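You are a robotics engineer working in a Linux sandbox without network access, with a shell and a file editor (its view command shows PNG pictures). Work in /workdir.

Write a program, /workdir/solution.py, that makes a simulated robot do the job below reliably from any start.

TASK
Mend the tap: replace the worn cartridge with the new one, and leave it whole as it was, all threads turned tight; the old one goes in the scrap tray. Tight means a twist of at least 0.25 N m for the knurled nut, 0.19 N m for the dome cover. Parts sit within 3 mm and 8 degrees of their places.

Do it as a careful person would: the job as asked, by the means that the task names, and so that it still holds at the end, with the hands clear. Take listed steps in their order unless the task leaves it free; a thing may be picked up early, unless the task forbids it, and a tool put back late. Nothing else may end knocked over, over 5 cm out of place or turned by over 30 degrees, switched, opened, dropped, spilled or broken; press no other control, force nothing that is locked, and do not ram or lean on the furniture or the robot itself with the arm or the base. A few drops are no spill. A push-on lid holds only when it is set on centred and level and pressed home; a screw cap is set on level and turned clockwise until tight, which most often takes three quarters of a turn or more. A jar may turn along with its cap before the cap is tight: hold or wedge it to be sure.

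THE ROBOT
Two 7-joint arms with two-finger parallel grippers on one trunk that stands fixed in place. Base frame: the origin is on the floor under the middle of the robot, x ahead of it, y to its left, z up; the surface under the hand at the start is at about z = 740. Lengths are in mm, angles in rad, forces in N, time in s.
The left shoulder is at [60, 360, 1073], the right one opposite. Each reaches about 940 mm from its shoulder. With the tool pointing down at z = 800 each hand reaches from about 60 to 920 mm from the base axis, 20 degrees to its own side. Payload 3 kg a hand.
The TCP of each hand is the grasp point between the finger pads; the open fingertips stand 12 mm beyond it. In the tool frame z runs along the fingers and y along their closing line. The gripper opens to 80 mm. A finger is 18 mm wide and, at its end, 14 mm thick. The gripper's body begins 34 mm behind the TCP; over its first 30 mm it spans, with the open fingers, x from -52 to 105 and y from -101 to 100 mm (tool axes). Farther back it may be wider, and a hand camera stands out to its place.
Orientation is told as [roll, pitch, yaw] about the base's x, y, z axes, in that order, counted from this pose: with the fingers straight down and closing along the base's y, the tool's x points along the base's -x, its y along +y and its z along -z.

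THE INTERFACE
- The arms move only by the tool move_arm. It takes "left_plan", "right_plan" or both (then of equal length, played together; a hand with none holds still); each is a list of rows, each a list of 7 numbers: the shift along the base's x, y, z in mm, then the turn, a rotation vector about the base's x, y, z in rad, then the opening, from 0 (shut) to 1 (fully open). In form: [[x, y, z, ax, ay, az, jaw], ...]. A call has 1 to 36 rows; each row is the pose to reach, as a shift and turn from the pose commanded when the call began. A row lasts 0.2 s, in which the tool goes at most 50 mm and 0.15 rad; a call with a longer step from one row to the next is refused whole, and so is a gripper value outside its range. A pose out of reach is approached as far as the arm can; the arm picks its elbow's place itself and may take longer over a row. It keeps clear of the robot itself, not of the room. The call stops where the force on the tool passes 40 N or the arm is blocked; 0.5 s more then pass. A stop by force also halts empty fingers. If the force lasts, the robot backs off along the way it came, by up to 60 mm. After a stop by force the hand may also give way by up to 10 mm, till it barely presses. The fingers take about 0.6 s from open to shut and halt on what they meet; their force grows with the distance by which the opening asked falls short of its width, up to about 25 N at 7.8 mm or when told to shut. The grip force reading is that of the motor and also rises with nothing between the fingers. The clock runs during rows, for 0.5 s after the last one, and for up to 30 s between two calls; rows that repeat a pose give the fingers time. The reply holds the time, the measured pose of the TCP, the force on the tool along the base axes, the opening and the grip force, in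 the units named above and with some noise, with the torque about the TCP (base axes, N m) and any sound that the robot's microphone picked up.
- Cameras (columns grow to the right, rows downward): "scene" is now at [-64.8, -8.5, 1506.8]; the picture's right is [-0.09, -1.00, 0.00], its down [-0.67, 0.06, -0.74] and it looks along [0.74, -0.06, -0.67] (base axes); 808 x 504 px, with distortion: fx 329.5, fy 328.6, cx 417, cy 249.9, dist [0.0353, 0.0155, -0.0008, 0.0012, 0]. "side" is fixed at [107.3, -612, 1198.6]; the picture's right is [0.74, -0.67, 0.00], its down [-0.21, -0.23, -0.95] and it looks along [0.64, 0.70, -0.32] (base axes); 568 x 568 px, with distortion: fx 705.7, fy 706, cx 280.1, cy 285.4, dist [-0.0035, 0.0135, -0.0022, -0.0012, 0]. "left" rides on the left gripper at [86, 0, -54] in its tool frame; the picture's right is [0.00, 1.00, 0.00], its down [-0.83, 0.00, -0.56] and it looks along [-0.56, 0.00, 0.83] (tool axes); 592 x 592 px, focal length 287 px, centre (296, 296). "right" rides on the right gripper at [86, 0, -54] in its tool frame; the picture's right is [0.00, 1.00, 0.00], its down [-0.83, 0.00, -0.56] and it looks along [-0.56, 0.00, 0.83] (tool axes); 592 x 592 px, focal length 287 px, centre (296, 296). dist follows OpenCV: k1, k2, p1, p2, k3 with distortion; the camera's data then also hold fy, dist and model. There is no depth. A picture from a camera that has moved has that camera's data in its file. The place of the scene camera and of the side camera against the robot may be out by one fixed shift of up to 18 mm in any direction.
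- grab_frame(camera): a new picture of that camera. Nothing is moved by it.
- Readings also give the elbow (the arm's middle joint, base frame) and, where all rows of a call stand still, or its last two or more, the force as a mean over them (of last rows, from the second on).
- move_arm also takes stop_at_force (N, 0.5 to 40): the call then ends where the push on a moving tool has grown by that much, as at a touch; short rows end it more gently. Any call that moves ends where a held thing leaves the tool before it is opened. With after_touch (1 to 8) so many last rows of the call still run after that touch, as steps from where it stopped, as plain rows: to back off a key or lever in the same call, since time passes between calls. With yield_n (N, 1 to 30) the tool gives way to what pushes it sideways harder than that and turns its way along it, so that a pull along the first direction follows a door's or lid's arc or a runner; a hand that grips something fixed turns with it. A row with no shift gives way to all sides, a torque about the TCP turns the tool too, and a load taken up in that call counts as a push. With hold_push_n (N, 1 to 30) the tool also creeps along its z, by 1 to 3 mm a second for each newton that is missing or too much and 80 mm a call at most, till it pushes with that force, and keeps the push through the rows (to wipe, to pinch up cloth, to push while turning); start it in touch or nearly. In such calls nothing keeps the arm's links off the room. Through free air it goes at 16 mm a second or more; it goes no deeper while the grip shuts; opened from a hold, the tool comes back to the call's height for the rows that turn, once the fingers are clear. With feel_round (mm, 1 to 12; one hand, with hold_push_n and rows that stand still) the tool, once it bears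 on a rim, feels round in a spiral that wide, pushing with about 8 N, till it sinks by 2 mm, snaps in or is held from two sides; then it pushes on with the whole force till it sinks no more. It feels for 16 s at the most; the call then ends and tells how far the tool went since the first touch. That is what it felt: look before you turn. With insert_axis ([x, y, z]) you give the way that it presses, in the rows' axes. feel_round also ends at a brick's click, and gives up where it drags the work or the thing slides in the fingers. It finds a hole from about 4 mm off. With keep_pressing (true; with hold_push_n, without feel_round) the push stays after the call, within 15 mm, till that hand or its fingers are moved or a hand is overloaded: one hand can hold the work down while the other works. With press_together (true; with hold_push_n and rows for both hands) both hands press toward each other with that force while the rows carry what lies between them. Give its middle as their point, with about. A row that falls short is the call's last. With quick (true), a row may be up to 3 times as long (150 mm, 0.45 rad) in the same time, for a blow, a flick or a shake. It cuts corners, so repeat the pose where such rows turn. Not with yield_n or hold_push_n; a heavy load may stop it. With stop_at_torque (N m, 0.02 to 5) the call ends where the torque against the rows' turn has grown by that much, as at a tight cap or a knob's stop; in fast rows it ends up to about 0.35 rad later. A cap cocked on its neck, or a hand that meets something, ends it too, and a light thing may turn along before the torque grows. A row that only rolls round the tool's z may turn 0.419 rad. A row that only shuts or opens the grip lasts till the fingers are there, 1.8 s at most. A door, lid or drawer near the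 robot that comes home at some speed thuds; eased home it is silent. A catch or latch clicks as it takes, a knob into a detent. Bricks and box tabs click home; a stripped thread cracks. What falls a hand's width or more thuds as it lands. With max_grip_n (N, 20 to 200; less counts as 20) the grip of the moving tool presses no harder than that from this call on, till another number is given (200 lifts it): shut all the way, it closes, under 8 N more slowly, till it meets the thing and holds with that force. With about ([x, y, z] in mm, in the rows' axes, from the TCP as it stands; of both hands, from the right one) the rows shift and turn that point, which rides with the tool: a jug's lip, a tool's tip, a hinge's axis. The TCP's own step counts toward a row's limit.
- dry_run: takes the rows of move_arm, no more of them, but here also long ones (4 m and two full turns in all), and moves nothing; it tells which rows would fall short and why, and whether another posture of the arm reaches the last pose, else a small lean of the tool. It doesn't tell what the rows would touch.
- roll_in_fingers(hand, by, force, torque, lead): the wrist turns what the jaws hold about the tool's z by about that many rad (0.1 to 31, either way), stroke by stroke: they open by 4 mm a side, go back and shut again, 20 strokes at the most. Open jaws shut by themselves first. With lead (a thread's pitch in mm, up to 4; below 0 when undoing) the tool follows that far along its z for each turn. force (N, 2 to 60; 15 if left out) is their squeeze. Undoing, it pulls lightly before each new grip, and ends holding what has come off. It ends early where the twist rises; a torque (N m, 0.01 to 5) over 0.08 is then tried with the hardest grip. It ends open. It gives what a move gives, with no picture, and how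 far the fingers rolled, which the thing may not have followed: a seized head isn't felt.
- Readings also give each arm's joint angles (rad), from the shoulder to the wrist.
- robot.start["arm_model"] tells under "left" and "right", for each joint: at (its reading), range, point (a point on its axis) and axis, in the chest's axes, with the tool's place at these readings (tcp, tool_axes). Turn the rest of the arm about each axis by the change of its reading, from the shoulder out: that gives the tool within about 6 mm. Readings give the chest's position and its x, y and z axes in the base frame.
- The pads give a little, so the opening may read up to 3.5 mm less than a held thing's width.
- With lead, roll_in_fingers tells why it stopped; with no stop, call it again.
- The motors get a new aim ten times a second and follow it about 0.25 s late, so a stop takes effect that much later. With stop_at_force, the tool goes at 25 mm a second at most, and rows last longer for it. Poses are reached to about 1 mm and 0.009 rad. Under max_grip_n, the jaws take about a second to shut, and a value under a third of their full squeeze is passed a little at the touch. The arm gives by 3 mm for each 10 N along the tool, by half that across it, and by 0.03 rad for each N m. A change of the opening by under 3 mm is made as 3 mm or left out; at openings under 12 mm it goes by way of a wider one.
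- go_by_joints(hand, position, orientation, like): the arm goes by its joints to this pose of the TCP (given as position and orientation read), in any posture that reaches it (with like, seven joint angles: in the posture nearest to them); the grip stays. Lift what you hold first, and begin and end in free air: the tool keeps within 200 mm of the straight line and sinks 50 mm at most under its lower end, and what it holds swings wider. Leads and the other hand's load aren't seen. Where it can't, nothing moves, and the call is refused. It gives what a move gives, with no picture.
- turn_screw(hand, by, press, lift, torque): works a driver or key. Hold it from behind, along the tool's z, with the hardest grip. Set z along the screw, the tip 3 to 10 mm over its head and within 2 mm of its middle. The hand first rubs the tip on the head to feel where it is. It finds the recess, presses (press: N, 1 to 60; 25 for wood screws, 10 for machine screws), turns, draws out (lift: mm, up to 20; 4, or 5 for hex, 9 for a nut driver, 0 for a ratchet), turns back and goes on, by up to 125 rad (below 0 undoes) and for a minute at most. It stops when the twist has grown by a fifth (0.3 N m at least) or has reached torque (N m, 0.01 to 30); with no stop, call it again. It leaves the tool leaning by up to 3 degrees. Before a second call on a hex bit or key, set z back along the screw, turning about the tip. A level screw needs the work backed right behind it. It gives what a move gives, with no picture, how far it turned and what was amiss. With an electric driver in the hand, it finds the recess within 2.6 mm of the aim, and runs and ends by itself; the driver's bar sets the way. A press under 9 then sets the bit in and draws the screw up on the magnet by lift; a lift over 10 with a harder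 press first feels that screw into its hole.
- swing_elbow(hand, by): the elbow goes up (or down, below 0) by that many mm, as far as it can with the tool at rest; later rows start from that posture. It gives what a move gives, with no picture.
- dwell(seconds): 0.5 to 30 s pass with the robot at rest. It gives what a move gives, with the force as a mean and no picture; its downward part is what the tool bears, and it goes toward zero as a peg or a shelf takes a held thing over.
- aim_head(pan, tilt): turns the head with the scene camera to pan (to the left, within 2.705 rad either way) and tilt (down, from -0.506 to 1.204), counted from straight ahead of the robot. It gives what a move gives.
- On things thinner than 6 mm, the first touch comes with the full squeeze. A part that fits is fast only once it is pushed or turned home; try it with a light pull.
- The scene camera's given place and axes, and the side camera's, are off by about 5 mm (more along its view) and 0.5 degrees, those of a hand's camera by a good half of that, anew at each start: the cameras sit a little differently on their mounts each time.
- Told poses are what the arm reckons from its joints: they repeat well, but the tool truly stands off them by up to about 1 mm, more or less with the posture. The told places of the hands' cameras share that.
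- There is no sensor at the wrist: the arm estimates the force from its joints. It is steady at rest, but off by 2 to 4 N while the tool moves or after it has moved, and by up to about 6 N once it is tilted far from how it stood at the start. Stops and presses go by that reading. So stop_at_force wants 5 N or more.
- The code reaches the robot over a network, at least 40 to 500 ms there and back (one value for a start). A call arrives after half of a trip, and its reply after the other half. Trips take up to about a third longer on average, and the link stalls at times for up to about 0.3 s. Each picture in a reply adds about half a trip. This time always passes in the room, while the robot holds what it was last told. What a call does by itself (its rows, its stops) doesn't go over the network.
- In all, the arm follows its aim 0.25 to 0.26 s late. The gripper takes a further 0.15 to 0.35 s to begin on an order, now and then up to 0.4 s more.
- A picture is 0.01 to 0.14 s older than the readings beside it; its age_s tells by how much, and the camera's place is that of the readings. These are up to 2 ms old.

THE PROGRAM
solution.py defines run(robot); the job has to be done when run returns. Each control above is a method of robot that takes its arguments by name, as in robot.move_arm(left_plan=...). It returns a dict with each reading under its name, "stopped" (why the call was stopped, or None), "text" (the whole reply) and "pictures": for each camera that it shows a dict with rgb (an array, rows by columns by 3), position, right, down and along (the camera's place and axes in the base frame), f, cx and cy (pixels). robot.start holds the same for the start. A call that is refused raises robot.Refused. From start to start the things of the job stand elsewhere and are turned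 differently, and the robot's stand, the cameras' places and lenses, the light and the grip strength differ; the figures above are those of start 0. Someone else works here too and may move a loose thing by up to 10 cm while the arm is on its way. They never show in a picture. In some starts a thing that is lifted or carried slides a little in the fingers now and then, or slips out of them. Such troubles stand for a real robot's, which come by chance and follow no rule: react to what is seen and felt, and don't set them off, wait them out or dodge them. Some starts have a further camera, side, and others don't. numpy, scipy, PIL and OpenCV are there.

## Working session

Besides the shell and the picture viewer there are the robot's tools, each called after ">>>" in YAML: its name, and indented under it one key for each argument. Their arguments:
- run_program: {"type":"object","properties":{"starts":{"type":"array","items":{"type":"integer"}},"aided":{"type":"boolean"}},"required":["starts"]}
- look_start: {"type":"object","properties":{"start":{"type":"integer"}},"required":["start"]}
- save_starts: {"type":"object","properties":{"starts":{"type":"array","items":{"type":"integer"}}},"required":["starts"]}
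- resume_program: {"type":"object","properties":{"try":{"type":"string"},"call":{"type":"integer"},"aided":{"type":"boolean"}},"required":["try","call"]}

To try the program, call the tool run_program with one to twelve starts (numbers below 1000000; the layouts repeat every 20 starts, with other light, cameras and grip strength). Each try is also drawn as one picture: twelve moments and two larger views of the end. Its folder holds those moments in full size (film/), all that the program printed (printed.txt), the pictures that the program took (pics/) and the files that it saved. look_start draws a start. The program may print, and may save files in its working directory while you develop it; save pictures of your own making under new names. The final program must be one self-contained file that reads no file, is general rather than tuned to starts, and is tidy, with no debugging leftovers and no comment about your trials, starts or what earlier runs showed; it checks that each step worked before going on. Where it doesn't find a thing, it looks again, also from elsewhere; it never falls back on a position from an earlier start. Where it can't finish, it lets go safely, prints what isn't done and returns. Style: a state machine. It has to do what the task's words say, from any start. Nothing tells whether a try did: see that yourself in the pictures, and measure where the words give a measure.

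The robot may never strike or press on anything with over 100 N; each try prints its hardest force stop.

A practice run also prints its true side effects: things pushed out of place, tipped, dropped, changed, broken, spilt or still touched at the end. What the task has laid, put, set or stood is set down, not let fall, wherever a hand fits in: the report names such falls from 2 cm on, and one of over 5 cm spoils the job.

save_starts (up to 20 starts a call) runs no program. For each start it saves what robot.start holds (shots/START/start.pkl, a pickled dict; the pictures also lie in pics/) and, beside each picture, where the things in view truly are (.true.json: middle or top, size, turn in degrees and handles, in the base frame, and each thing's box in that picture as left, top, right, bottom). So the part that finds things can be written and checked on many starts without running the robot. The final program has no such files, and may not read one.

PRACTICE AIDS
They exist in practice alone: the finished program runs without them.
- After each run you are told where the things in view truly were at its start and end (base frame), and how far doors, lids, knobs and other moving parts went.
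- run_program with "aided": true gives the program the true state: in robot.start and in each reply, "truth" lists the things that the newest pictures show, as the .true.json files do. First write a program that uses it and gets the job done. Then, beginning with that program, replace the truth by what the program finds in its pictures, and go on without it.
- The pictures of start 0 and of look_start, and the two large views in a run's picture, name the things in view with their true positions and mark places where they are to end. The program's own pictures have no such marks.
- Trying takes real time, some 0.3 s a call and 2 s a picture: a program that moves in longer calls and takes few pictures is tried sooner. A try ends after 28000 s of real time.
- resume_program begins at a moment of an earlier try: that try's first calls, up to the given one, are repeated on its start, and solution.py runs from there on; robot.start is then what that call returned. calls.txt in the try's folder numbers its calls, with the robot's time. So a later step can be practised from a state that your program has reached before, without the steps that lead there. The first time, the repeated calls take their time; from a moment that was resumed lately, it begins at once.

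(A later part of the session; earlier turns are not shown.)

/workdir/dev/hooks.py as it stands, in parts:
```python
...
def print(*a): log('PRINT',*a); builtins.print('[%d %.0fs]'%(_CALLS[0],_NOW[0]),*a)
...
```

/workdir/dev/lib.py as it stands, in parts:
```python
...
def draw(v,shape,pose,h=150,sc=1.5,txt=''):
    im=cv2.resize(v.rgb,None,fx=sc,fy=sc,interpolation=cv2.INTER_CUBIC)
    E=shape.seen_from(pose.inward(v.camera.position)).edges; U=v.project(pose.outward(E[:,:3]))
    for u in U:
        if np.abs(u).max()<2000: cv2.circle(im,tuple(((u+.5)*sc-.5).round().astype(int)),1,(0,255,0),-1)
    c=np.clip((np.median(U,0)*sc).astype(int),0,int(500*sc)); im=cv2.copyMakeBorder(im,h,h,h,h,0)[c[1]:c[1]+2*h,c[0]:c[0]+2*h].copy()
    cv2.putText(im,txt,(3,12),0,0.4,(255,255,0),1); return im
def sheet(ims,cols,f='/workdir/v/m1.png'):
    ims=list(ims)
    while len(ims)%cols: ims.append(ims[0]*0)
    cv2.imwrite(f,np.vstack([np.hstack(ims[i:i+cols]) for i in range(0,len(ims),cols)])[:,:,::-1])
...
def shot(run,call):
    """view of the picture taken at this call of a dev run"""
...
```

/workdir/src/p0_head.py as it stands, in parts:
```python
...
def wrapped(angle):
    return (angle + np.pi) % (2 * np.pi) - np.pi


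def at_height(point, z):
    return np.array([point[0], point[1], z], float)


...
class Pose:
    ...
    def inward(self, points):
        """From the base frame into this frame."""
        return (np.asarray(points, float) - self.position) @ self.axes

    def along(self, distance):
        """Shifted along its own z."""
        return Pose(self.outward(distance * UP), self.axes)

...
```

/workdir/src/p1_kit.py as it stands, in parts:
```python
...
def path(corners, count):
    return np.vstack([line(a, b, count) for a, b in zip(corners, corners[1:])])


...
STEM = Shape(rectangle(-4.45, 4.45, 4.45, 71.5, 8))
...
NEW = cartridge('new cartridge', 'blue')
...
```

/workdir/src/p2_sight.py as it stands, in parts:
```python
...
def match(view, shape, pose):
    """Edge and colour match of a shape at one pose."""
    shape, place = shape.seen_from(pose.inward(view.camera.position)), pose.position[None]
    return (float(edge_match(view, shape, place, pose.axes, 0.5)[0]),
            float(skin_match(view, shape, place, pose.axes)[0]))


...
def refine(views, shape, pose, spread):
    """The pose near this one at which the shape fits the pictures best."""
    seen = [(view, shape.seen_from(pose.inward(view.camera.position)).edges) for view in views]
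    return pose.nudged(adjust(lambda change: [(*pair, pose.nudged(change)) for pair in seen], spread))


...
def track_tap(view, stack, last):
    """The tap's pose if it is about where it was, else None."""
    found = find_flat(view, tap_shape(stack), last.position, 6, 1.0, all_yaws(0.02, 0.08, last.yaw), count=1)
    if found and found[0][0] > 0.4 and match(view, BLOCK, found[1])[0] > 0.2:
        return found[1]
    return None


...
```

```bash
cd /workdir; cp dev/solution_044.py solution.py; for r in runs/049_*; do echo "== $r: $(grep -h 'EXP\|STEM\|PULL' $r/log.txt | cut -c13-70 | tr '\n' '|')"; done; for s in 8 6; do echo "=== $s"; awk '/STATE FASTEN lever/{p=1} p{print}' runs/049_start$s/log.txt | grep -v "picture\|dry" | cut -c1-190 | head -48; done
```

```text
== runs/049_start0: PRINT EXP offset -4.2 straighten True|STEM -4.6 true -4.0|STEM -0.6 true 0.0|PULL 2.0 True ' snap'|
== runs/049_start1: PRINT EXP offset 4.2 straighten True|STEM 5.4 true 5.0|STEM -1.9 true -2.0|STEM 0.6 true 0.0|PULL 2.0 True ' snap'|
== runs/049_start11: PRINT EXP offset 4.2 straighten False|STEM 3.8 true 4.0|PULL 1.5 True ' snap'|
== runs/049_start13: PRINT EXP offset -4.2 straighten True|STEM -4.3 true -5.0|STEM -0.2 true 0.0|PULL 2.0 True ' snap'|
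== runs/049_start16: PRINT EXP offset 4.2 straighten False|STEM 3.4 true 4.0|PULL 2.0 False ' snap pop'|PULL 1.5 True ' snap'|
== runs/049_start18: PRINT EXP offset 4.2 straighten True|STEM 3.7 true 4.0|STEM 0.0 true 0.0|PULL 2.0 True ' snap'|
== runs/049_start19: PRINT EXP offset 4.2 straighten True|STEM 3.6 true 4.0|STEM -1.3 true -1.0|PULL 2.0 True ' snap'|
== runs/049_start2: PRINT EXP offset 4.2 straighten True|STEM 3.9 true 4.0|STEM 0.2 true 0.0|PULL 2.0 True ' snap'|
== runs/049_start5: PRINT EXP offset 4.2 straighten False|STEM 4.6 true 4.0|
== runs/049_start6: PRINT EXP offset -4.2 straighten True|STEM -1.5 true -4.0|PULL 1.5 True ' snap'|
== runs/049_start8: PRINT EXP offset 4.2 straighten True|STEM 4.2 true 4.0|STEM -1.2 true -1.0|PULL 2.0 False ' snap pop'|PULL 1.5 True ' snap'|
== runs/049_start9: PRINT EXP offset 4.2 straighten True|STEM 3.6 true 5.0|STEM -1.2 true -1.0|PULL 2.0 True ' snap'|
=== 8
 536  758.8 STATE FASTEN lever left
 537  760.6    move l 2 [0. 0. 0.] 0.00  -> [593.6, 144.3, 901.5] [0.0, -0.001, -2.56] F [0.0, 0.6, -0.8] Mz -0.1 op 56.0 0.1 
 538  761.8    move l 3 [ 0.   0.  53.7] 0.00  -> [593.0, 144.7, 952.2] [0.0, -0.001, -2.56] F [-0.3, -0.6, -1.1] Mz 0.0 op 56.0 0.0 
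 539  763.2    move l 1 [ 0.3 -1.6  0. ] 0.00  -> [594.1, 143.4, 952.7] [0.0, -0.001, -2.56] F [-0.3, -1.1, -1.0] Mz 0.05 op 0.0 25.0 
 540  764.4    move l 3 [  0.   0. -24.] 0.00  -> [594.2, 143.2, 928.6] [0.0, -0.001, -2.56] F [1.6, -0.8, -0.9] Mz -0.17 op 0.0 24.3 
 541  765.6    move l 3 [ 0.  0. -2.] 0.00  -> [594.2, 143.3, 926.5] [0.0, -0.001, -2.56] F [1.2, -0.8, -0.2] Mz -0.15 op 0.0 25.3 
 542  766.8    move l 3 [ 0.  0. -2.] 0.00  -> [594.5, 143.3, 925.3] [0.0, -0.001, -2.56] F [1.0, -0.6, 1.8] Mz -0.21 op 0.0 24.8 
 543  768.0    move l 3 [ 0.  0. -2.] 0.00  -> [594.5, 143.2, 925.3] [0.0, 0.0, -2.56] F [0.3, -0.3, 4.4] Mz -0.2 op 0.0 25.4 
 544  769.2    move l 3 [ 0.  0. -2.] 0.00  -> [594.6, 143.0, 925.2] [0.0, 0.0, -2.562] F [-1.0, 0.3, 8.5] Mz -0.21 op 0.0 24.7 
 545  770.4    move l 3 [ 0.  0. -2.] 0.00  -> [594.5, 142.9, 925.1] [0.002, 0.002, -2.56] F [-0.5, 0.4, 12.3] Mz -0.2 op 0.0 24.8 
 546  771.6    move l 3 [ 0.  0. -2.] 0.00  -> [594.6, 142.8, 925.1] [0.002, 0.002, -2.56] F [-1.9, 1.2, 16.6] Mz -0.21 op 0.0 24.6 
 547  772.8    move l 3 [ 0.  0. -2.] 0.00  -> [594.4, 142.7, 925.0] [0.002, 0.003, -2.56] F [-2.7, 1.9, 21.0] Mz -0.21 op 0.0 24.6 
 548  774.0    move l 3 [ 0.  0. -2.] 0.00  -> [594.0, 142.9, 924.1] [0.002, 0.002, -2.56] F [-5.0, 3.5, 24.1] Mz -0.11 op 0.0 24.9 ['heard: snap']
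 549  775.2    move l 3 [ 0.  0. -2.] 0.00  -> [594.0, 142.9, 924.1] [0.002, 0.002, -2.56] F [-7.8, 3.7, 28.0] Mz -0.1 op 0.0 25.2 
 550  777.6    move l 9 [ 0.  0. 35.] 0.00  -> [593.9, 142.9, 945.7] [0.0, -0.002, -2.562] F [-0.5, -0.4, -0.5] Mz -0.11 op 0.0 25.1 
 551  778.4    move l 1 [0. 0. 7.] 0.00  -> [593.8, 143.0, 952.8] [0.0, -0.002, -2.561] F [-0.4, -0.9, -1.1] Mz -0.1 op 0.0 24.8 
 552  779.8    move l 1 [0. 0. 0.] 0.10  -> [593.9, 143.3, 952.5] [0.0, -0.002, -2.458] F [-1.4, -0.9, -1.3] Mz -0.06 op 60.4 0.2 
 553  780.5    move l 1 [  0.   0. -15.] 0.00  -> [594.2, 143.0, 937.7] [0.0, -0.004, -2.458] F [-1.6, -2.4, 0.3] Mz -0.22 op 60.4 0.0 
 554  783.2    move l 10 [  0.   0. -37.] 0.00 {'stop_at_force': 10} -> [594.3, 143.0, 900.8] [0.0, -0.002, -2.458] F [-0.6, -1.1, 0.5] Mz -0.11 op 60.4 0.0 
 555  785.1    move l 2 [0. 0. 0.] 0.00 {'max_grip_n': 200} -> [593.5, 144.1, 900.8] [-0.001, -0.003, -2.455] F [-1.1, 1.8, 1.3] Mz -0.19 op 43.5 35.0 
 556  786.3    move l 3 [0. 0. 2.] 0.00  -> [593.5, 143.6, 902.1] [-0.003, -0.002, -2.455] F [-0.9, 1.2, -0.7] Mz -0.32 op 43.5 35.0 ['heard: pop']
 557  787.1    move l 1 [ 0.  0. -2.] 0.00  -> [593.6, 143.6, 901.9] [-0.002, -0.002, -2.457] F [-1.7, 0.6, 2.1] Mz -0.3 op 43.5 35.2 
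 558  788.5    move l 2 [0. 0. 0.] 0.00  -> [593.7, 143.1, 900.5] [-0.002, -0.002, -2.456] F [-0.8, -0.5, 0.1] Mz -0.31 op 55.7 0.0 
 559  789.7    move l 3 [ 0.  0. 52.] 0.00  -> [593.8, 143.4, 952.8] [-0.002, -0.004, -2.456] F [-1.1, -1.4, -0.1] Mz -0.29 op 55.7 0.1 
 559  789.7 PULL 2.0 False ' snap pop'
 559  789.7 PRINT The lever has not caught; it is pressed again.
 560  791.3    move l 1 [0. 0. 0.] 0.00  -> [593.5, 143.2, 952.8] [-0.002, -0.004, -2.456] F [-1.0, -1.3, -0.1] Mz -0.28 op 0.0 26.3 
 561  792.7    move l 3 [  0.   0. -24.] 0.00  -> [593.8, 142.8, 928.7] [-0.002, -0.004, -2.456] F [-0.6, -1.2, -1.2] Mz 0.05 op 0.0 25.8 
 562  793.9    move l 3 [ 0.  0. -2.] 0.00  -> [593.7, 142.9, 927.3] [-0.002, -0.004, -2.456] F [-0.3, -1.0, -0.7] Mz 0.0 op 0.0 26.5 
 563  795.9    move l 3 [ 0.  0. -2.] 0.00  -> [593.9, 143.0, 925.4] [0.0, -0.002, -2.457] F [-0.1, -3.4, 2.2] Mz 0.0 op 0.0 26.1 
 564  797.1    move l 3 [ 0.  0. -2.] 0.00  -> [594.2, 143.1, 925.3] [0.0, -0.002, -2.456] F [-0.7, -1.3, 6.4] Mz 0.01 op 0.0 26.4 
 565  798.3    move l 3 [ 0.  0. -2.] 0.00  -> [594.3, 143.1, 925.3] [0.0, -0.001, -2.457] F [-2.6, -2.3, 10.7] Mz 0.01 op 0.0 25.8 
 566  799.5    move l 3 [ 0.  0. -2.] 0.00  -> [594.6, 142.7, 925.1] [0.0, -0.001, -2.457] F [-3.8, -1.8, 15.1] Mz 0.01 op 0.0 26.4 
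 567  800.7    move l 3 [ 0.  0. -2.] 0.00  -> [594.7, 142.6, 925.0] [0.0, -0.001, -2.457] F [-4.7, -1.3, 19.3] Mz 0.02 op 0.0 25.8 
 568  802.0    move l 3 [ 0.  0. -2.] 0.00  -> [593.9, 142.8, 924.3] [0.0, 0.0, -2.457] F [-6.3, -1.1, 21.2] Mz 0.03 op 0.0 25.5 ['heard: snap']
 569  803.2    move l 3 [ 0.  0. -2.] 0.00  -> [593.9, 142.8, 924.3] [0.002, 0.0, -2.457] F [-8.0, -0.1, 26.0] Mz 0.03 op 0.0 25.7 
 570  805.6    move l 9 [ 0.  0. 33.] 0.00  -> [594.4, 143.7, 944.9] [-0.002, -0.002, -2.456] F [-1.1, -1.2, -0.3] Mz -0.09 op 0.0 25.2 
 571  806.4    move l 1 [0. 0. 7.] 0.00  -> [594.2, 143.6, 951.6] [-0.002, -0.004, -2.456] F [-0.1, -1.1, 0.1] Mz -0.18 op 0.0 25.8 
 572  807.8    move l 1 [0. 0. 0.] 0.00  -> [594.1, 143.5, 951.9] [-0.002, -0.004, -2.456] F [-0.2, -1.2, 0.2] Mz -0.19 op 60.2 0.0 
 573  808.6    move l 1 [  0.   0. -15.] 0.00  -> [593.9, 143.6, 937.7] [-0.002, -0.004, -2.456] F [-0.4, -1.7, 0.5] Mz -0.02 op 60.2 0.1 
 574  811.2    move l 10 [  0.   0. -37.] 0.00 {'stop_at_force': 10} -> [593.8, 143.6, 900.2] [-0.002, -0.004, -2.456] F [-1.2, -1.5, -0.8] Mz -0.13 op 60.2 0.0 
 575  812.6    move l 2 [0. 0. 0.] 0.00 {'max_grip_n': 200} -> [593.6, 144.0, 900.2] [-0.003, -0.004, -2.456] F [-1.4, -1.4, -0.6] Mz -0.11 op 43.5 34.7 
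 576  813.9    move l 3 [0.  0.  1.5] 0.00  -> [593.6, 144.0, 900.2] [-0.003, -0.004, -2.456] F [-1.0, -1.5, -3.7] Mz -0.14 op 43.5 34.8 
 577  814.6    move l 1 [ 0.   0.  -1.5] 0.00  -> [593.6, 144.0, 900.2] [-0.003, -0.004, -2.456] F [-1.3, -1.5, -0.8] Mz -0.16 op 43.5 35.0 
 578  815.9    move l 2 [0. 0. 0.] 0.00  -> [593.6, 144.0, 900.3] [-0.003, -0.004, -2.456] F [-0.8, -1.6, -0.9] Mz -0.14 op 55.5 0.1 
 579  817.2    move l 3 [ 0.  0. 52.] 0.00  -> [593.7, 143.8, 952.6] [-0.003, -0.004, -2.456] F [-1.7, -0.7, 1.4] Mz -0.11 op 55.5 0.0 
 579  817.2 PULL 1.5 True ' snap'
 581  818.4    move l 2 [-54.1 -44.4   0. ] 0.00  -> [539.3, 99.0, 952.4] [-0.002, 0.0, -2.456] F [0.6, -1.8, -0.9] Mz -0.14 op 55.5 0.1 
=== 6
 491  687.7 STATE FASTEN lever left
 492  689.6    move l 2 [0. 0. 0.] 0.00  -> [592.7, 244.4, 902.5] [-0.002, -0.002, -2.545] F [-0.1, 0.3, 0.6] Mz 0.09 op 56.1 0.0 
 493  690.8    move l 3 [ 0.   0.  52.2] 0.00  -> [593.4, 245.0, 952.6] [-0.002, -0.002, -2.546] F [1.4, 1.5, -1.2] Mz -0.1 op 56.1 0.1 
 494  692.1    move l 1 [ 1.2 -0.6  0. ] 0.00  -> [593.8, 244.0, 952.8] [-0.002, -0.002, -2.546] F [1.2, 1.6, -0.6] Mz -0.07 op 0.0 26.3 
 495  693.3    move l 3 [  0.   0. -24.] 0.00  -> [594.2, 244.7, 929.2] [-0.002, -0.002, -2.546] F [0.9, 0.3, 1.1] Mz 0.06 op 0.0 26.6 
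 496  694.5    move l 3 [ 0.  0. -2.] 0.00  -> [594.0, 244.5, 927.2] [-0.002, -0.002, -2.545] F [0.6, 0.6, 1.2] Mz 0.05 op 0.0 26.5 
 497  695.7    move l 3 [ 0.  0. -2.] 0.00  -> [594.3, 244.3, 925.9] [-0.002, 0.0, -2.545] F [0.6, 0.5, 2.9] Mz 0.04 op 0.0 26.0 
 498  696.8    move l 3 [ 0.  0. -2.] 0.00  -> [594.4, 244.2, 925.8] [-0.002, 0.0, -2.546] F [-0.8, 0.8, 7.8] Mz 0.06 op 0.0 26.2 
 499  698.0    move l 3 [ 0.  0. -2.] 0.00  -> [594.3, 244.0, 925.7] [0.0, 0.001, -2.545] F [0.0, 1.1, 11.4] Mz 0.05 op 0.0 26.5 
 500  699.2    move l 3 [ 0.  0. -2.] 0.00  -> [594.4, 243.9, 925.7] [0.0, 0.001, -2.545] F [-1.5, 1.8, 15.9] Mz 0.05 op 0.0 26.3 
 501  700.4    move l 3 [ 0.  0. -2.] 0.00  -> [594.5, 243.9, 925.6] [0.0, 0.004, -2.545] F [-2.7, 2.2, 20.0] Mz 0.05 op 0.0 26.6 
 502  701.6    move l 3 [ 0.  0. -2.] 0.00  -> [594.1, 244.3, 924.6] [0.0, 0.002, -2.547] F [-7.2, 2.9, 23.3] Mz 0.02 op 0.0 26.6 ['heard: snap']
 503  702.8    move l 3 [ 0.  0. -2.] 0.00  -> [594.1, 244.3, 924.6] [0.0, 0.002, -2.547] F [-8.6, 3.3, 27.5] Mz 0.02 op 0.0 26.2 
 504  705.2    move l 9 [ 0.  0. 33.] 0.00  -> [593.6, 244.1, 946.0] [-0.002, -0.002, -2.546] F [-0.6, 0.8, -1.0] Mz -0.03 op 0.0 26.2 ['heard: pop']
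 504  705.2 PRINT The lever has not caught; it is pressed again.
 505  706.0    move l 1 [0. 0. 7.] 0.00  -> [593.4, 244.0, 952.3] [-0.002, -0.002, -2.546] F [-0.1, 0.9, -1.0] Mz -0.04 op 0.0 26.7 
 506  706.7    move l 1 [0. 0. 0.] 0.00  -> [593.4, 244.0, 952.3] [-0.002, -0.002, -2.546] F [-0.1, 0.9, -1.0] Mz -0.04 op 0.0 26.5 
 507  707.9    move l 3 [  0.   0. -24.] 0.00  -> [593.5, 244.3, 928.6] [-0.004, -0.002, -2.546] F [0.2, 0.8, 0.9] Mz 0.08 op 0.0 26.1 
 508  709.1    move l 3 [ 0.  0. -2.] 0.00  -> [593.7, 244.3, 927.5] [-0.002, -0.002, -2.546] F [0.1, 0.8, 1.1] Mz 0.11 op 0.0 26.4 
 509  710.3    move l 3 [ 0.  0. -2.] 0.00  -> [593.8, 244.2, 925.3] [-0.002, -0.002, -2.546] F [-0.2, 1.1, 1.7] Mz 0.1 op 0.0 26.4 
 510  711.5    move l 3 [ 0.  0. -2.] 0.00  -> [594.5, 244.0, 924.6] [0.0, 0.0, -2.545] F [1.6, 1.3, 4.0] Mz 0.09 op 0.0 26.7 
 511  712.7    move l 3 [ 0.  0. -2.] 0.00  -> [594.6, 244.0, 924.4] [0.0, 0.002, -2.545] F [1.3, 1.8, 7.6] Mz 0.08 op 0.0 26.4 
 512  713.8    move l 3 [ 0.  0. -2.] 0.00  -> [594.6, 244.0, 924.4] [0.0, 0.002, -2.545] F [-0.6, 2.3, 12.2] Mz 0.08 op 0.0 26.8 
 513  715.0    move l 3 [ 0.  0. -2.] 0.00  -> [594.6, 244.0, 924.3] [0.002, 0.002, -2.545] F [-2.2, 2.9, 16.6] Mz 0.08 op 0.0 26.6 
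 514  716.2    move l 3 [ 0.  0. -2.] 0.00  -> [594.6, 244.0, 924.4] [0.002, 0.002, -2.545] F [-3.8, 3.2, 21.0] Mz 0.08 op 0.0 26.6 ['heard: snap']
 515  717.4    move l 3 [ 0.  0. -2.] 0.00  -> [594.7, 244.0, 924.4] [0.002, 0.004, -2.545] F [-5.3, 3.7, 25.2] Mz 0.09 op 0.0 26.7 
 516  719.8    move l 9 [ 0.  0. 33.] 0.00  -> [593.8, 244.0, 945.7] [-0.002, -0.002, -2.546] F [-0.8, 1.8, 0.7] Mz 0.04 op 0.0 25.6 
 517  720.6    move l 1 [0. 0. 7.] 0.00  -> [593.9, 244.1, 952.5] [-0.002, -0.002, -2.546] F [-1.1, 1.8, 0.7] Mz 0.09 op 0.0 26.8 
 518  721.9    move l 1 [0. 0. 0.] 0.10  -> [594.0, 244.5, 952.5] [-0.002, -0.001, -2.443] F [0.0, 1.1, 1.2] Mz -0.05 op 60.1 0.1 
 519  722.7    move l 1 [  0.   0. -15.] 0.00  -> [594.1, 244.2, 938.0] [-0.002, -0.001, -2.443] F [-0.2, 0.9, 1.3] Mz 0.13 op 60.1 0.0 
 520  725.2    move l 10 [  0.   0. -37.] 0.00 {'stop_at_force': 10} -> [594.1, 244.2, 901.1] [-0.002, -0.001, -2.443] F [-1.0, 0.5, 1.1] Mz 0.09 op 60.1 0.1 
 521  727.1    move l 2 [0. 0. 0.] 0.00 {'max_grip_n': 200} -> [593.5, 245.0, 900.9] [-0.005, -0.002, -2.442] F [-1.6, 3.2, 1.1] Mz 0.04 op 43.7 33.7 
 522  728.3    move l 3 [0.  0.  1.5] 0.00  -> [593.5, 245.0, 901.0] [-0.005, -0.002, -2.442] F [-0.9, 3.1, -1.0] Mz 0.04 op 43.7 34.4 
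 523  729.1    move l 1 [ 0.   0.  -1.5] 0.00  -> [593.5, 245.0, 901.0] [-0.005, -0.002, -2.442] F [-1.7, 3.3, 1.1] Mz 0.04 op 43.7 33.6 
 524  730.5    move l 2 [0. 0. 0.] 0.00  -> [593.7, 244.1, 900.9] [-0.005, -0.002, -2.442] F [-0.9, 0.6, 0.2] Mz 0.01 op 55.8 0.0 
 525  731.7    move l 3 [ 0.  0. 52.] 0.00  -> [593.6, 244.4, 953.0] [-0.005, -0.002, -2.443] F [0.0, 1.6, -0.8] Mz -0.02 op 55.8 0.1 
 525  731.7 PULL 1.5 True ' snap'
 527  733.0    move l 3 [-53.7 -44.9   0. ] 0.00  -> [539.8, 198.9, 953.6] [-0.003, 0.0, -2.442] F [0.1, 2.0, 0.1] Mz 0.0 op 55.8 0.0 
 528  733.0 TAP [593.6 244.1 753. ] yaw 179.8 tilt 0.0 ERR [ 1.6 -0.9  1. ] -0.2 truetilt 0 [0.65, 0.73]
 528  733.0 STATE CHOOSE lever left
 528  733.0 STATE WITHDRAW lever left
 529  738.0    move l 21 [-140.   286.7  140. ] 2.45  -> [399.7, 486.6, 1093.3] [-0.003, -0.003, -0.004] F [-0.9, 0.5, 0.1] Mz -0.04 op 79.7 0.1 
 529  738.0 PRINT The tap is mended.
 529  738.0 END cpu 41
```

```bash
cd /workdir && echo "== 8"; awk '/STATE FASTEN new/{p=1} p{print} /STATE PICK_UP knurled/{if(p)exit}' runs/049_start8/log.txt | grep -v "picture\|dry" | cut -c1-200 | head -40; echo "== 6";  awk '/STATE FASTEN new/{p=1} p{print} /STATE PICK_UP knurled/{if(p)exit}' runs/049_start6/log.txt | grep -v "picture\|dry" | cut -c1-200 | head -50; echo "== 13"; grep -n -B6 -A3 "passed 40\|force on the tool pass\|40 N" runs/049_start13/log.txt | cut -c1-300 | head -30
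```

```text
== 8
 273  405.1 STATE FASTEN new cartridge left
 274  407.0    move l 2 [0. 0. 0.] 0.00  -> [591.5, 144.8, 883.1] [-0.002, -0.002, -3.065] F [0.1, -1.0, -0.6] Mz -0.05 op 36.9 0.1 
 275  408.2    move l 3 [ 0.   0.  71.8] 0.00  -> [591.0, 144.5, 952.4] [-0.002, -0.002, -3.065] F [-0.6, -0.4, -0.6] Mz -0.12 op 36.9 0.0 
 277  409.4    move l 2 [-68.7  -5.4   0. ] 0.00  -> [522.9, 139.2, 952.7] [-0.002, 0.0, -3.065] F [1.3, -1.1, -0.3] Mz -0.07 op 36.9 0.1 
 278  409.4 TAP [592.1 144.1 752.6] yaw 179.7 tilt 0.0 ERR [1.1 0.1 0.6] -0.3 truetilt 0 [0.81, 1.0]
 280  410.7    move l 1 [ 0. -0.  0.] 0.00  -> [522.7, 139.2, 952.6] [-0.003, -0.002, -3.065] F [0.6, -1.3, -0.2] Mz -0.1 op 36.9 0.1 
 281  410.7 TAP [592.  144.1 752.6] yaw 179.7 tilt 0.0 ERR [1.  0.1 0.6] -0.3 truetilt 0 [0.81, 1.0]
 281  410.7 STEM 4.2 true 4.0
 282  412.5    move l 2 [69.8  5.1  0. ] 0.00  -> [591.9, 144.4, 952.7] [-0.002, -0.002, -3.065] F [0.8, -1.9, 0.7] Mz -0.24 op 40.9 0.1 
 283  413.5    move l 2 [  0.   0. -32.] 0.00  -> [592.1, 144.4, 921.2] [-0.003, -0.002, -3.065] F [-1.9, -1.7, 0.5] Mz -0.18 op 40.9 0.1 
 284  416.1    move l 10 [  0.   0. -38.] 0.00 {'stop_at_force': 10} -> [591.7, 143.9, 882.8] [-0.004, -0.004, -3.065] F [0.3, -1.0, -1.1] Mz -0.11 op 40.9 0.1 
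 285  417.3    move l 2 [0. 0. 0.] 0.00 {'max_grip_n': 200} -> [591.7, 144.1, 882.7] [-0.004, -0.004, -3.065] F [0.2, -0.5, -0.8] Mz -0.18 op 23.8 35.2 
 286  418.3    move l 2 [0. 0. 0.] -0.07  -> [591.9, 144.2, 882.7] [-0.002, -0.004, -3.138] F [-0.1, -1.8, -1.3] Mz -0.09 op 23.8 34.7 
 287  419.5    move l 2 [0. 0. 0.] 0.00  -> [591.9, 144.2, 882.7] [-0.002, -0.004, -3.138] F [0.3, -1.8, -1.1] Mz -0.08 op 36.9 0.1 
 289  420.9    move l 3 [ 0.  0. 70.] 0.00  -> [591.7, 144.8, 952.6] [-0.002, -0.004, -3.138] F [0.8, -1.3, -0.6] Mz -0.18 op 36.9 0.0 
 290  422.1    move l 3 [-70.    0.1   0. ] 0.00  -> [522.0, 144.7, 952.6] [-0.002, 0.0, -3.138] F [0.0, -1.6, -0.5] Mz 0.06 op 36.9 0.1 
 291  422.1 TAP [592.3 144.2 752.6] yaw 179.6 tilt 0.0 ERR [1.3 0.2 0.6] -0.4 truetilt 0 [0.84, 1.0]
 291  422.1 STEM -1.2 true -1.0
 291  422.1 STATE CHOOSE new cartridge left
 291  422.1 STATE PICK_UP knurled nut left
== 6
 266  389.6 STATE FASTEN new cartridge left
 267  391.2    move l 2 [0. 0. 0.] 0.00  -> [591.8, 245.1, 882.9] [0.002, -0.005, -1.611] F [0.3, 2.1, 0.8] Mz 0.13 op 36.9 0.1 
 268  392.4    move l 3 [ 0.  0. 72.] 0.00  -> [591.3, 245.4, 952.3] [0.002, 0.003, -1.611] F [0.1, 1.2, -0.6] Mz 0.02 op 36.9 0.1 
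 270  393.7    move l 3 [ -1.7 -71.    0. ] 0.00  -> [590.3, 173.6, 953.1] [0.002, 0.003, -1.611] F [0.7, 2.3, 1.0] Mz 0.05 op 36.9 0.1 
 271  393.7 TAP [592.  244.1 753. ] yaw 180.0 tilt 0.0 ERR [ 1.  -0.9  1. ] -0.0 truetilt 0 [0.76, 0.67]
 273  394.9    move l 1 [-0.3 -0.   0. ] 0.00  -> [590.0, 173.9, 952.8] [0.002, 0.003, -1.611] F [0.4, 2.2, 1.0] Mz 0.07 op 36.9 0.0 
 274  394.9 TAP [592.  244.1 753. ] yaw 180.0 tilt 0.0 ERR [ 1.  -0.9  1. ] -0.0 truetilt 0 [0.76, 0.58]
 274  394.9 STEM -1.5 true -4.0
 274  394.9 STATE CHOOSE new cartridge left
 274  394.9 STATE PICK_UP knurled nut left
== 13
20-  18   26.5    move l 7 [-119.1  182.7  -13.2] 0.00  -> [481.9, 225.6, 968.6] [0.003, 0.004, -3.079] F [-0.2, 1.6, -0.8] Mz 0.07 op 79.9 0.0 
21-  19   26.5    picture left
22-  19   26.5 SPOT [502.  226.6 748.8]
23-  20   26.5 STANCE (array([502. , 226.6, 760.8]), np.float64(-0.6), 0.0, 0.0)
24-  21   31.6    move l 21 [ 20.    1.2 -20. ] 2.48  -> [501.8, 226.5, 948.7] [0.002, 0.002, -0.597] F [-2.2, 0.1, 0.5] Mz 0.24 op 0.0 23.9 
25-  22   33.6    move l 7 [   0.    0. -174.] 0.00  -> [502.1, 226.4, 774.6] [0.0, 0.002, -0.601] F [0.6, 1.1, 0.5] Mz 0.2 op 0.0 23.9 
26:  23   36.4    move l 26 [  0.   0. -26.] 0.00 {'stop_at_force': 6} -> [501.7, 226.8, 764.4] [0.0, 0.002, -0.601] F [-0.1, 1.4, -0.9] Mz 0.14 op 0.0 24.3 ['stopped in row 12 (left hand): the force on the tool passed its limit at 40 N (the readings are from after the']
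27-  24   37.4    move l 2 [ 0.   0.  -2.5] 0.00  -> [501.6, 226.9, 764.1] [0.0, 0.0, -0.601] F [-1.9, 2.5, 4.9] Mz 0.12 op 0.0 0.0 
28-  25   38.2    move l 1 [0.  0.  2.5] 0.00  -> [501.6, 226.9, 764.2] [0.0, 0.001, -0.599] F [-0.1, 1.7, -0.8] Mz 0.16 op 0.0 0.0 
29-  26   39.5    move l 1 [ 0.  0. 30.] 0.00  -> [501.5, 226.7, 794.0] [0.004, -0.002, -0.6] F [-0.6, 0.4, -0.8] Mz 0.15 op 79.9 0.0 
```

```bash
cd /workdir && echo "== 8"; awk '$1>=318 && $1<=338' runs/049_start8/log.txt | grep -v "picture\|dry" | cut -c1-260; echo "== 5"; awk '$1>=584 && $1<=612' runs/049_start5/log.txt | cut -c1-260; echo "== 11";  awk '/STATE FASTEN lever/{p=1} p{print}' runs/049_start11/log.txt | grep  "heard\|PRINT\|PULL" | cut -c1-200; grep "SPOT" runs/049_start5/log.txt | head
```

```text
== 8
 318  467.7    move l 2 [0. 0. 0.] -0.00 {'max_grip_n': 20} -> [592.8, 144.9, 876.4] [-0.003, 0.002, 0.03] F [-0.6, 1.1, 0.6] Mz -0.33 op 47.9 17.5 
 319  468.5    move l 1 [ 0.   0.  -1.5] 0.00 {'max_grip_n': 20} -> [592.8, 144.9, 876.3] [-0.003, 0.002, 0.03] F [-2.3, 2.0, 4.9] Mz -0.33 op 47.9 17.2 
 320  469.5    move l 8 [ 0.   0.  -0.6] -2.40 {'stop_at_torque': 0.35} -> [592.8, 144.6, 876.3] [-0.003, 0.002, -0.175] F [-0.6, -0.3, -0.1] Mz -0.13 op 47.9 17.4 ['stopped in row 3 (left hand): the torque grew by the amount asked; the commanded pose is now t
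 321  470.5    move l 2 [0. 0. 0.] -0.00  -> [592.8, 144.6, 876.3] [-0.003, 0.002, -0.176] F [-0.7, -1.7, -0.1] Mz -0.16 op 61.0 0.0 
 321  470.5 TWIST 0.03
 322  471.3    move l 1 [-0.6 -0.6 -0.6] 0.00  -> [592.8, 143.5, 875.2] [-0.003, 0.002, -0.176] F [-0.7, -1.5, -0.2] Mz -0.11 op 61.0 0.0 
 323  473.2    move l 2 [0. 0. 0.] 0.00 {'max_grip_n': 200} -> [593.1, 144.3, 876.6] [-0.003, 0.0, -0.175] F [2.1, -1.1, 1.6] Mz -0.06 op 47.7 34.9 
 324  474.0    move l 1 [ 0.  0. -2.] 0.00  -> [593.1, 144.3, 876.6] [-0.003, 0.0, -0.175] F [0.3, -0.4, 6.4] Mz -0.07 op 47.7 35.1 
 325  474.8    move l 1 [0. 0. 0.] -0.02  -> [593.1, 144.3, 876.6] [-0.005, 0.0, -0.192] F [0.1, -1.1, 5.9] Mz 0.03 op 47.7 35.4 
 326  475.8    move l 1 [0. 0. 0.] -0.02  -> [593.1, 144.3, 876.6] [-0.003, -0.002, -0.213] F [-0.1, -0.4, 5.4] Mz -0.01 op 47.7 34.7 
 327  476.6    move l 1 [0. 0. 0.] -0.02  -> [593.1, 144.3, 876.6] [-0.005, -0.002, -0.234] F [0.0, -0.8, 5.4] Mz -0.02 op 47.7 35.2 
 328  477.4    move l 1 [0. 0. 0.] -0.02  -> [593.1, 144.3, 876.6] [-0.005, -0.002, -0.253] F [0.5, -0.3, 5.1] Mz 0.01 op 47.7 34.8 
 329  479.2    move l 2 [0. 0. 0.] 0.00  -> [593.1, 144.3, 876.5] [-0.005, -0.002, -0.255] F [-0.8, -0.3, -0.5] Mz -0.03 op 60.6 0.0 
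 329  479.2 TWIST 0.04
 330  479.2 PRINT FASTEN: row 1 steps farther than a row can; nothing moved
 330  479.2 STATE RECOVER knurled nut left
 331  480.8    move l 4 [ 0.   0.  76.1] -0.00  -> [592.5, 144.5, 950.0] [0.003, 0.0, -0.255] F [-0.5, -0.8, -1.1] Mz -0.13 op 60.6 0.1 
 332  481.6    move l 1 [ 0.6 -0.2  2.6] -0.00  -> [593.4, 144.1, 952.2] [0.003, 0.0, -0.255] F [-0.3, -2.0, -0.3] Mz -0.22 op 60.6 0.1 
 332  481.6 STATE CHOOSE knurled nut left
 332  481.6 STATE FASTEN knurled nut left
 334  483.0    move l 3 [69.1  1.8  0. ] 0.28  -> [662.5, 145.6, 951.6] [0.004, 0.002, 0.03] F [0.0, -1.0, 0.2] Mz -0.1 op 60.6 0.0 
 335  483.0 TAP [592.3 144.  752.6] yaw 179.7 tilt 0.0 ERR [ 1.3 -0.   0.6] -0.3 truetilt 0 [0.67, 0.67]
 336  484.8    move l 2 [-69.9  -2.1   0. ] -0.00  -> [591.8, 143.3, 952.8] [0.004, 0.0, 0.03] F [0.2, -2.4, -0.5] Mz -0.11 op 64.6 0.1 
 337  485.8    move l 2 [  0.   0. -32.] 0.00  -> [592.5, 143.4, 920.4] [0.005, 0.0, 0.03] F [-1.2, -1.9, 0.1] Mz -0.01 op 64.6 0.0 
 338  488.9    move l 12 [  0.    0.  -46.5] 0.00 {'stop_at_force': 10} -> [592.1, 143.1, 874.1] [0.004, 0.0, 0.028] F [0.1, -2.3, -0.3] Mz -0.01 op 64.6 0.1 
== 5
 584  964.8    move l 2 [0. 0. 0.] 0.00  -> [690.5, 95.3, 870.3] [0.0, -0.002, -0.902] F [0.1, 0.8, 0.8] Mz -0.08 op 67.2 0.0 
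 584  964.8 TWIST 0.67
 584  964.8 PRINT The dome cover is tight at 0.67 N m.
 585  966.3    move l 4 [ 0.   0.  82.5] 0.00  -> [690.6, 95.4, 952.9] [0.0, -0.002, -0.902] F [0.4, -1.1, -0.5] Mz -0.05 op 67.2 0.1 
 587  968.2    move l 2 [ 43.5 -54.9   0. ] 0.00  -> [733.7, 41.3, 953.4] [0.0, -0.003, -0.902] F [0.1, -1.6, -0.3] Mz -0.06 op 67.2 0.0 
 588  968.2    picture left
 588  968.2 TAP [690.7  95.3 752.6] yaw -180.0 tilt 0.0 ERR [0.7 0.3 0.6] 0.0 truetilt 0 [0.75, 0.75]
 588  968.2 STATE CHOOSE dome cover left
 588  968.2 STATE PICK_UP lever left
 590  971.3    move l 7 [-150.6  168.3    0. ] -0.00  -> [583.7, 208.4, 952.3] [0.0, -0.002, -0.902] F [0.3, 0.0, 1.4] Mz 0.02 op 67.2 0.0 
 591  971.3    picture left
 591  971.3 LOCATE lever [529.8 275.9 752.4] yaw -84.6 tilt 0.0 ERR [-0.5 -0.3  0.4] 1.4 truetilt 0
 592  971.3 STANCE (array([529.8, 275.9, 767.4]), np.float64(-0.88), 0.0, 0.0)
 593  973.0    move l 3 [-53.7  67.1   0. ] 0.03  -> [530.6, 275.5, 952.4] [-0.005, -0.002, -0.873] F [0.6, -1.8, 1.2] Mz 0.08 op 64.3 0.1 
 594  975.5    move l 6 [   0.     0.  -144.8] 0.00  -> [530.4, 275.7, 807.8] [0.0, -0.002, -0.874] F [-0.4, -0.6, 0.3] Mz -0.13 op 64.3 0.1 
 595  975.5    picture left
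 596  976.6    move l 1 [-0.3  0.1  0. ] 0.00  -> [529.3, 275.8, 807.9] [0.0, -0.002, -0.874] F [-0.4, 0.1, 0.3] Mz -0.12 op 64.3 0.1 
 597  979.3    move l 11 [  0.    0.  -40.4] 0.00 {'stop_at_force': 10} -> [529.3, 276.1, 767.8] [0.0, -0.002, -0.874] F [0.2, -0.5, 0.9] Mz -0.13 op 64.3 0.1 
 598  981.2    move l 2 [0. 0. 0.] 0.00 {'max_grip_n': 200} -> [529.2, 276.0, 767.8] [0.0, -0.002, -0.874] F [0.2, -0.4, 1.0] Mz -0.12 op 43.1 26.9 
 599  982.4    move l 3 [ 0.  0. 12.] 0.00 {'stop_at_force': 11} -> [529.3, 276.2, 780.0] [0.0, -0.002, -0.874] F [0.7, -0.4, -1.4] Mz -0.05 op 43.1 27.3 
 600  982.4    picture left
 600  982.4 HELD lever True [ 0.1 -0.8 -0.7] tilt 0.8 | [528.8 275.8 764.3] yaw -84.6 tilt 0.7 ERR [0.2 0.7 0.3] 0.4 truetilt 0
 600  982.4 STATE SEAT lever left
 602  984.1    move l 7 [  0.    0.  173.2] 0.00  -> [529.1, 276.4, 868.3] [0.002, -0.003, -0.876] F [0.9, 0.5, 0.3] Mz 0.09 op 0.0 0.0 ['stopped in row 4 (left hand): the held thing left the tool; the commanded pose is now the measured one']
 602  984.1 PRINT SEAT: a part has slipped out of the left hand
 602  984.1 STATE RECOVER lever left
 603  985.0    move l 2 [0. 0. 0.] -0.00  -> [528.9, 276.1, 868.6] [0.002, -0.003, -0.876] F [0.2, 0.6, -0.1] Mz 0.04 op 14.0 0.1 ['heard: thud']
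 604  986.4    move l 4 [ 0.   0.  84.3] 0.00  -> [529.1, 276.2, 952.7] [0.002, -0.005, -0.876] F [-0.2, 0.0, 0.0] Mz 0.02 op 14.0 0.0 
 604  986.4 STATE CHOOSE lever left
 604  986.4 STATE CHECK_PLACE lever left
 606  989.1    move l 10 [ -9.9 -18.    0. ] -1.19  -> [518.4, 258.7, 952.6] [0.002, -0.003, -2.064] F [0.3, 0.5, 0.4] Mz -0.02 op 14.0 0.1 
 607  989.1    picture left
 609  993.8    move l 19 [29.3 20.4  0. ] 2.20  -> [547.9, 278.3, 952.7] [0.0, 0.0, 0.142] F [0.7, -1.1, 0.0] Mz -0.04 op 14.0 0.1 
 610  993.8    picture left
 610  993.8 ASKEW 0.19 1.00 lever tilt 91 mid [535.8 283.4 754.2] | truth [669.0, 486.0, 28.0] 11
 612 1002.7    move l 2 [-32.4  -2.7  40. ] -0.00  -> [516.3, 275.9, 992.4] [-0.002, -0.002, 0.138] F [0.7, 0.6, 0.0] Mz -0.15 op 14.0 0.1 
== 11
 491  807.6    move l 3 [ 0.  0. -2.] 0.00  -> [592.7, 194.1, 923.6] [0.004, 0.001, -2.543] F [-6.8, 2.4, 27.0] Mz 0.19 op 0.0 31.7 ['heard: snap']
 492  810.2    move l 9 [ 0.  0. 33.] 0.00  -> [592.2, 194.9, 945.0] [0.0, 0.0, -2.546] F [-0.4, -0.7, -0.5] Mz -0.01 op 0.0 31.0 ['heard: pop']
 492  810.2 PRINT The lever has not caught; it is pressed again.
 503  825.2    move l 3 [ 0.  0. -2.] 0.00  -> [593.3, 194.5, 923.0] [0.004, 0.002, -2.547] F [-4.4, 3.6, 26.1] Mz 0.11 op 0.0 31.3 ['heard: snap']
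 513  842.0 PULL 1.5 True ' snap'
 517  849.4 PRINT The tap is mended.
  19   26.2 SPOT [529.7 275.1 748.3]
  62  107.6 SPOT [529.7 275.8 752.6]
 104  169.2 SPOT [630.2 275.3 752.6]
 163  252.5 SPOT [529.7 375.1 752.6]
 354  626.9 SPOT [628.3 375.2 752.6]
```

```bash
cd /workdir && cat > /tmp/stem3.py <<'EOF'
exec(open('/workdir/dev/lib.py').read())
import re
ims=[]
for d in sorted(glob.glob('/workdir/runs/049*')):
    r=os.path.basename(d)
    for l in open(d+'/log.txt'):
        if ' STEM ' not in l: continue
        c=int(l.split()[0]); true=float(l.split()[-1]); v=shot(r,c)
        f=track_tap(v,v.stack,v.tap); tap=Pose(at_height(f.position,v.tap.position[2]),f.axes); w=tap.along(NEW.seat)
        b=refine([v],NEW.whole,w,[1,1,3,0,0,0.1]); s=refine([v],STEM,b,[1,1,3,0,0,0.1])
        s2=refine([v],STEM,s,[1,1,3,0,0,0.2])
        e=np.array([np.degrees(wrapped(p.yaw-tap.yaw)) for p in (b,s,s2)])
        print(r,c,true,np.round(e-true,1),np.round(s.position-w.position,1),round(match(v,STEM,s)[0],2),np.round(v.tap.inward(v.camera.position)))
        ims.append(draw(v,NEW.key,s,h=110,sc=2,txt='%s %d %.1f %.1f'%(r[4:],true,e[0],e[1])))
sheet(ims,7)
EOF
python /tmp/stem3.py
```

```text
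049_start0 301 -4.0 [-0.9 -0.4 -0.2] [ 0.1 -0.6  0.1] 0.83 [-12.  11. 255.]
049_start0 312 0.0 [-0.4 -0.8 -0.8] [ 0.1 -0.9  1.6] 0.87 [-14.   7. 254.]
049_start1 296 5.0 [-0.8  1.6  1.7] [ 0.8 -0.1  4.4] 0.71 [-10.  12. 252.]
049_start1 306 -2.0 [-0.2  0.5 -2.4] [ 0.5 -2.3  7.1] 0.82 [ -8.  13. 252.]
049_start1 316 0.0 [-0.3  1.4  1. ] [ 0.4 -1.   5. ] 0.74 [ -8.  13. 252.]
049_start11 270 4.0 [-0.2 -0.1 -0.1] [-0.3 -0.1 -0.1] 0.85 [-19.   2. 258.]
049_start13 279 -5.0 [ 1.4 -0.  -0. ] [0.8 0.2 1.8] 0.84 [ -6. -16. 257.]
049_start13 289 0.0 [ 0.2 -0.6 -0.6] [ 0.7 -0.2  1.9] 0.83 [ -5. -17. 257.]
049_start16 276 4.0 [-0.4 -0.7 -0.8] [ 0.  -0.4  0.1] 0.85 [-13.   2. 249.]
049_start18 290 4.0 [-0.4 -0.3 -0.2] [ 0.7 -0.1  1.1] 0.85 [-14.   0. 247.]
049_start18 300 0.0 [ 0.4 -0.3 -0.4] [0.4 0.3 1.6] 0.86 [-14.   1. 247.]
049_start19 300 4.0 [ 0.1 -0.8 -0.8] [-0.5 -0.   0.8] 0.87 [-16.   4. 256.]
049_start19 310 -1.0 [ 0.3 -0.9 -1. ] [-0.1 -0.2  0.9] 0.91 [-15.   6. 257.]
049_start2 282 4.0 [ 0.2 -0.4 -0.4] [ 0.4  0.2 -0.4] 0.89 [-15.  -4. 251.]
049_start2 292 0.0 [-0.1  0.4  0.4] [ 0.4  0.6 -0.5] 0.89 [-15.  -3. 251.]
049_start5 401 4.0 [0.1 1.2 1.1] [0.4 0.2 2.1] 0.87 [-14.   6. 258.]
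049_start6 274 -4.0 [ 4.8  0.2 -0.1] [ 0.1 -0.2 -0.2] 0.86 [ -3. -16. 256.]
049_start8 281 4.0 [0.3 0.1 0. ] [ 0.6 -0.1 -0.4] 0.91 [-13.   2. 250.]
049_start8 291 -1.0 [-0.1 -0.2 -0.2] [ 0.6 -0.3 -0.3] 0.89 [-12.   2. 250.]
049_start9 307 5.0 [-0.9 -1.9 -1.9] [ 1.  -0.9  9.2] 0.83 [ -9.   9. 248.]
049_start9 317 -1.0 [-0.1 -0.3 -0.3] [ 1.  -1.5  9.9] 0.83 [ -8.  10. 248.]
```

View /workdir/runs/049_start5/film.png

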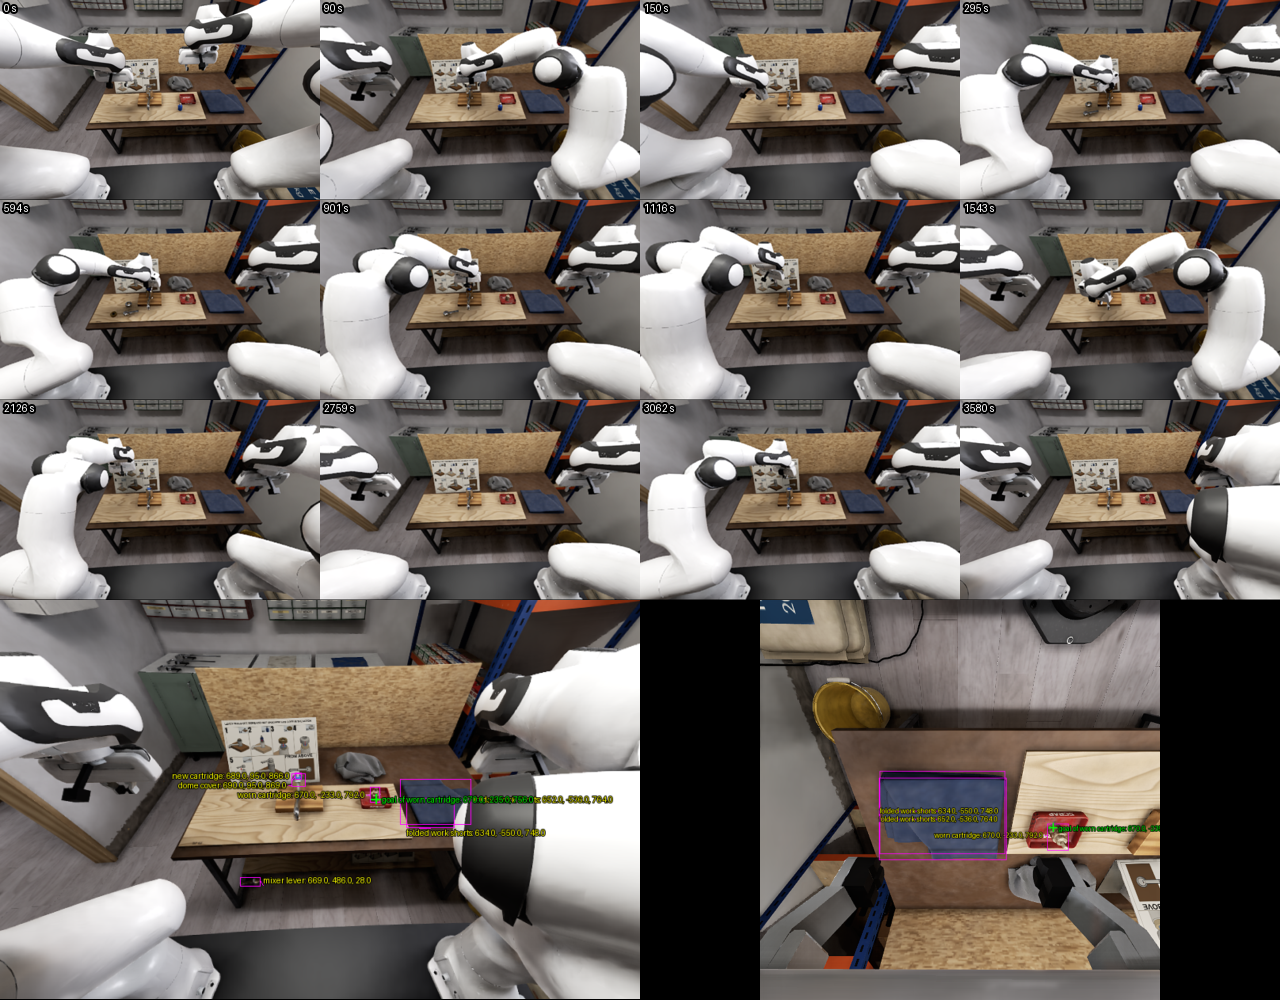

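```bash
cd /workdir && sed -n 598,604p runs/049_start5/calls.txt; cat > dev/x13.py <<'EOF'
def run(robot):
    def tr(c='scene'):
        r=robot.grab_frame(camera=c)
        print(r.get('time_s'),c,[(t['centre'],t['yaw'],t['tilt']) for t in r.get('truth') or [] if t['name']=='mixer lever'])
    r=robot.move_arm(left_plan=[[0,0,173.2*(i+1)/7,0,0,0,0] for i in range(7)])
    print(r['time_s'],r['stopped'],r['left_position'],[l for l in r['text'].split('\n') if 'heard' in l])
    for i in range(12): tr()
EOF
cp dev/x13.py solution.py
```

```text
598 981.2 s move_arm
599 982.4 s move_arm
600 982.5 s grab_frame
601 982.8 s dry_run
602 984.1 s move_arm
603 985.0 s move_arm
604 986.4 s move_arm
```

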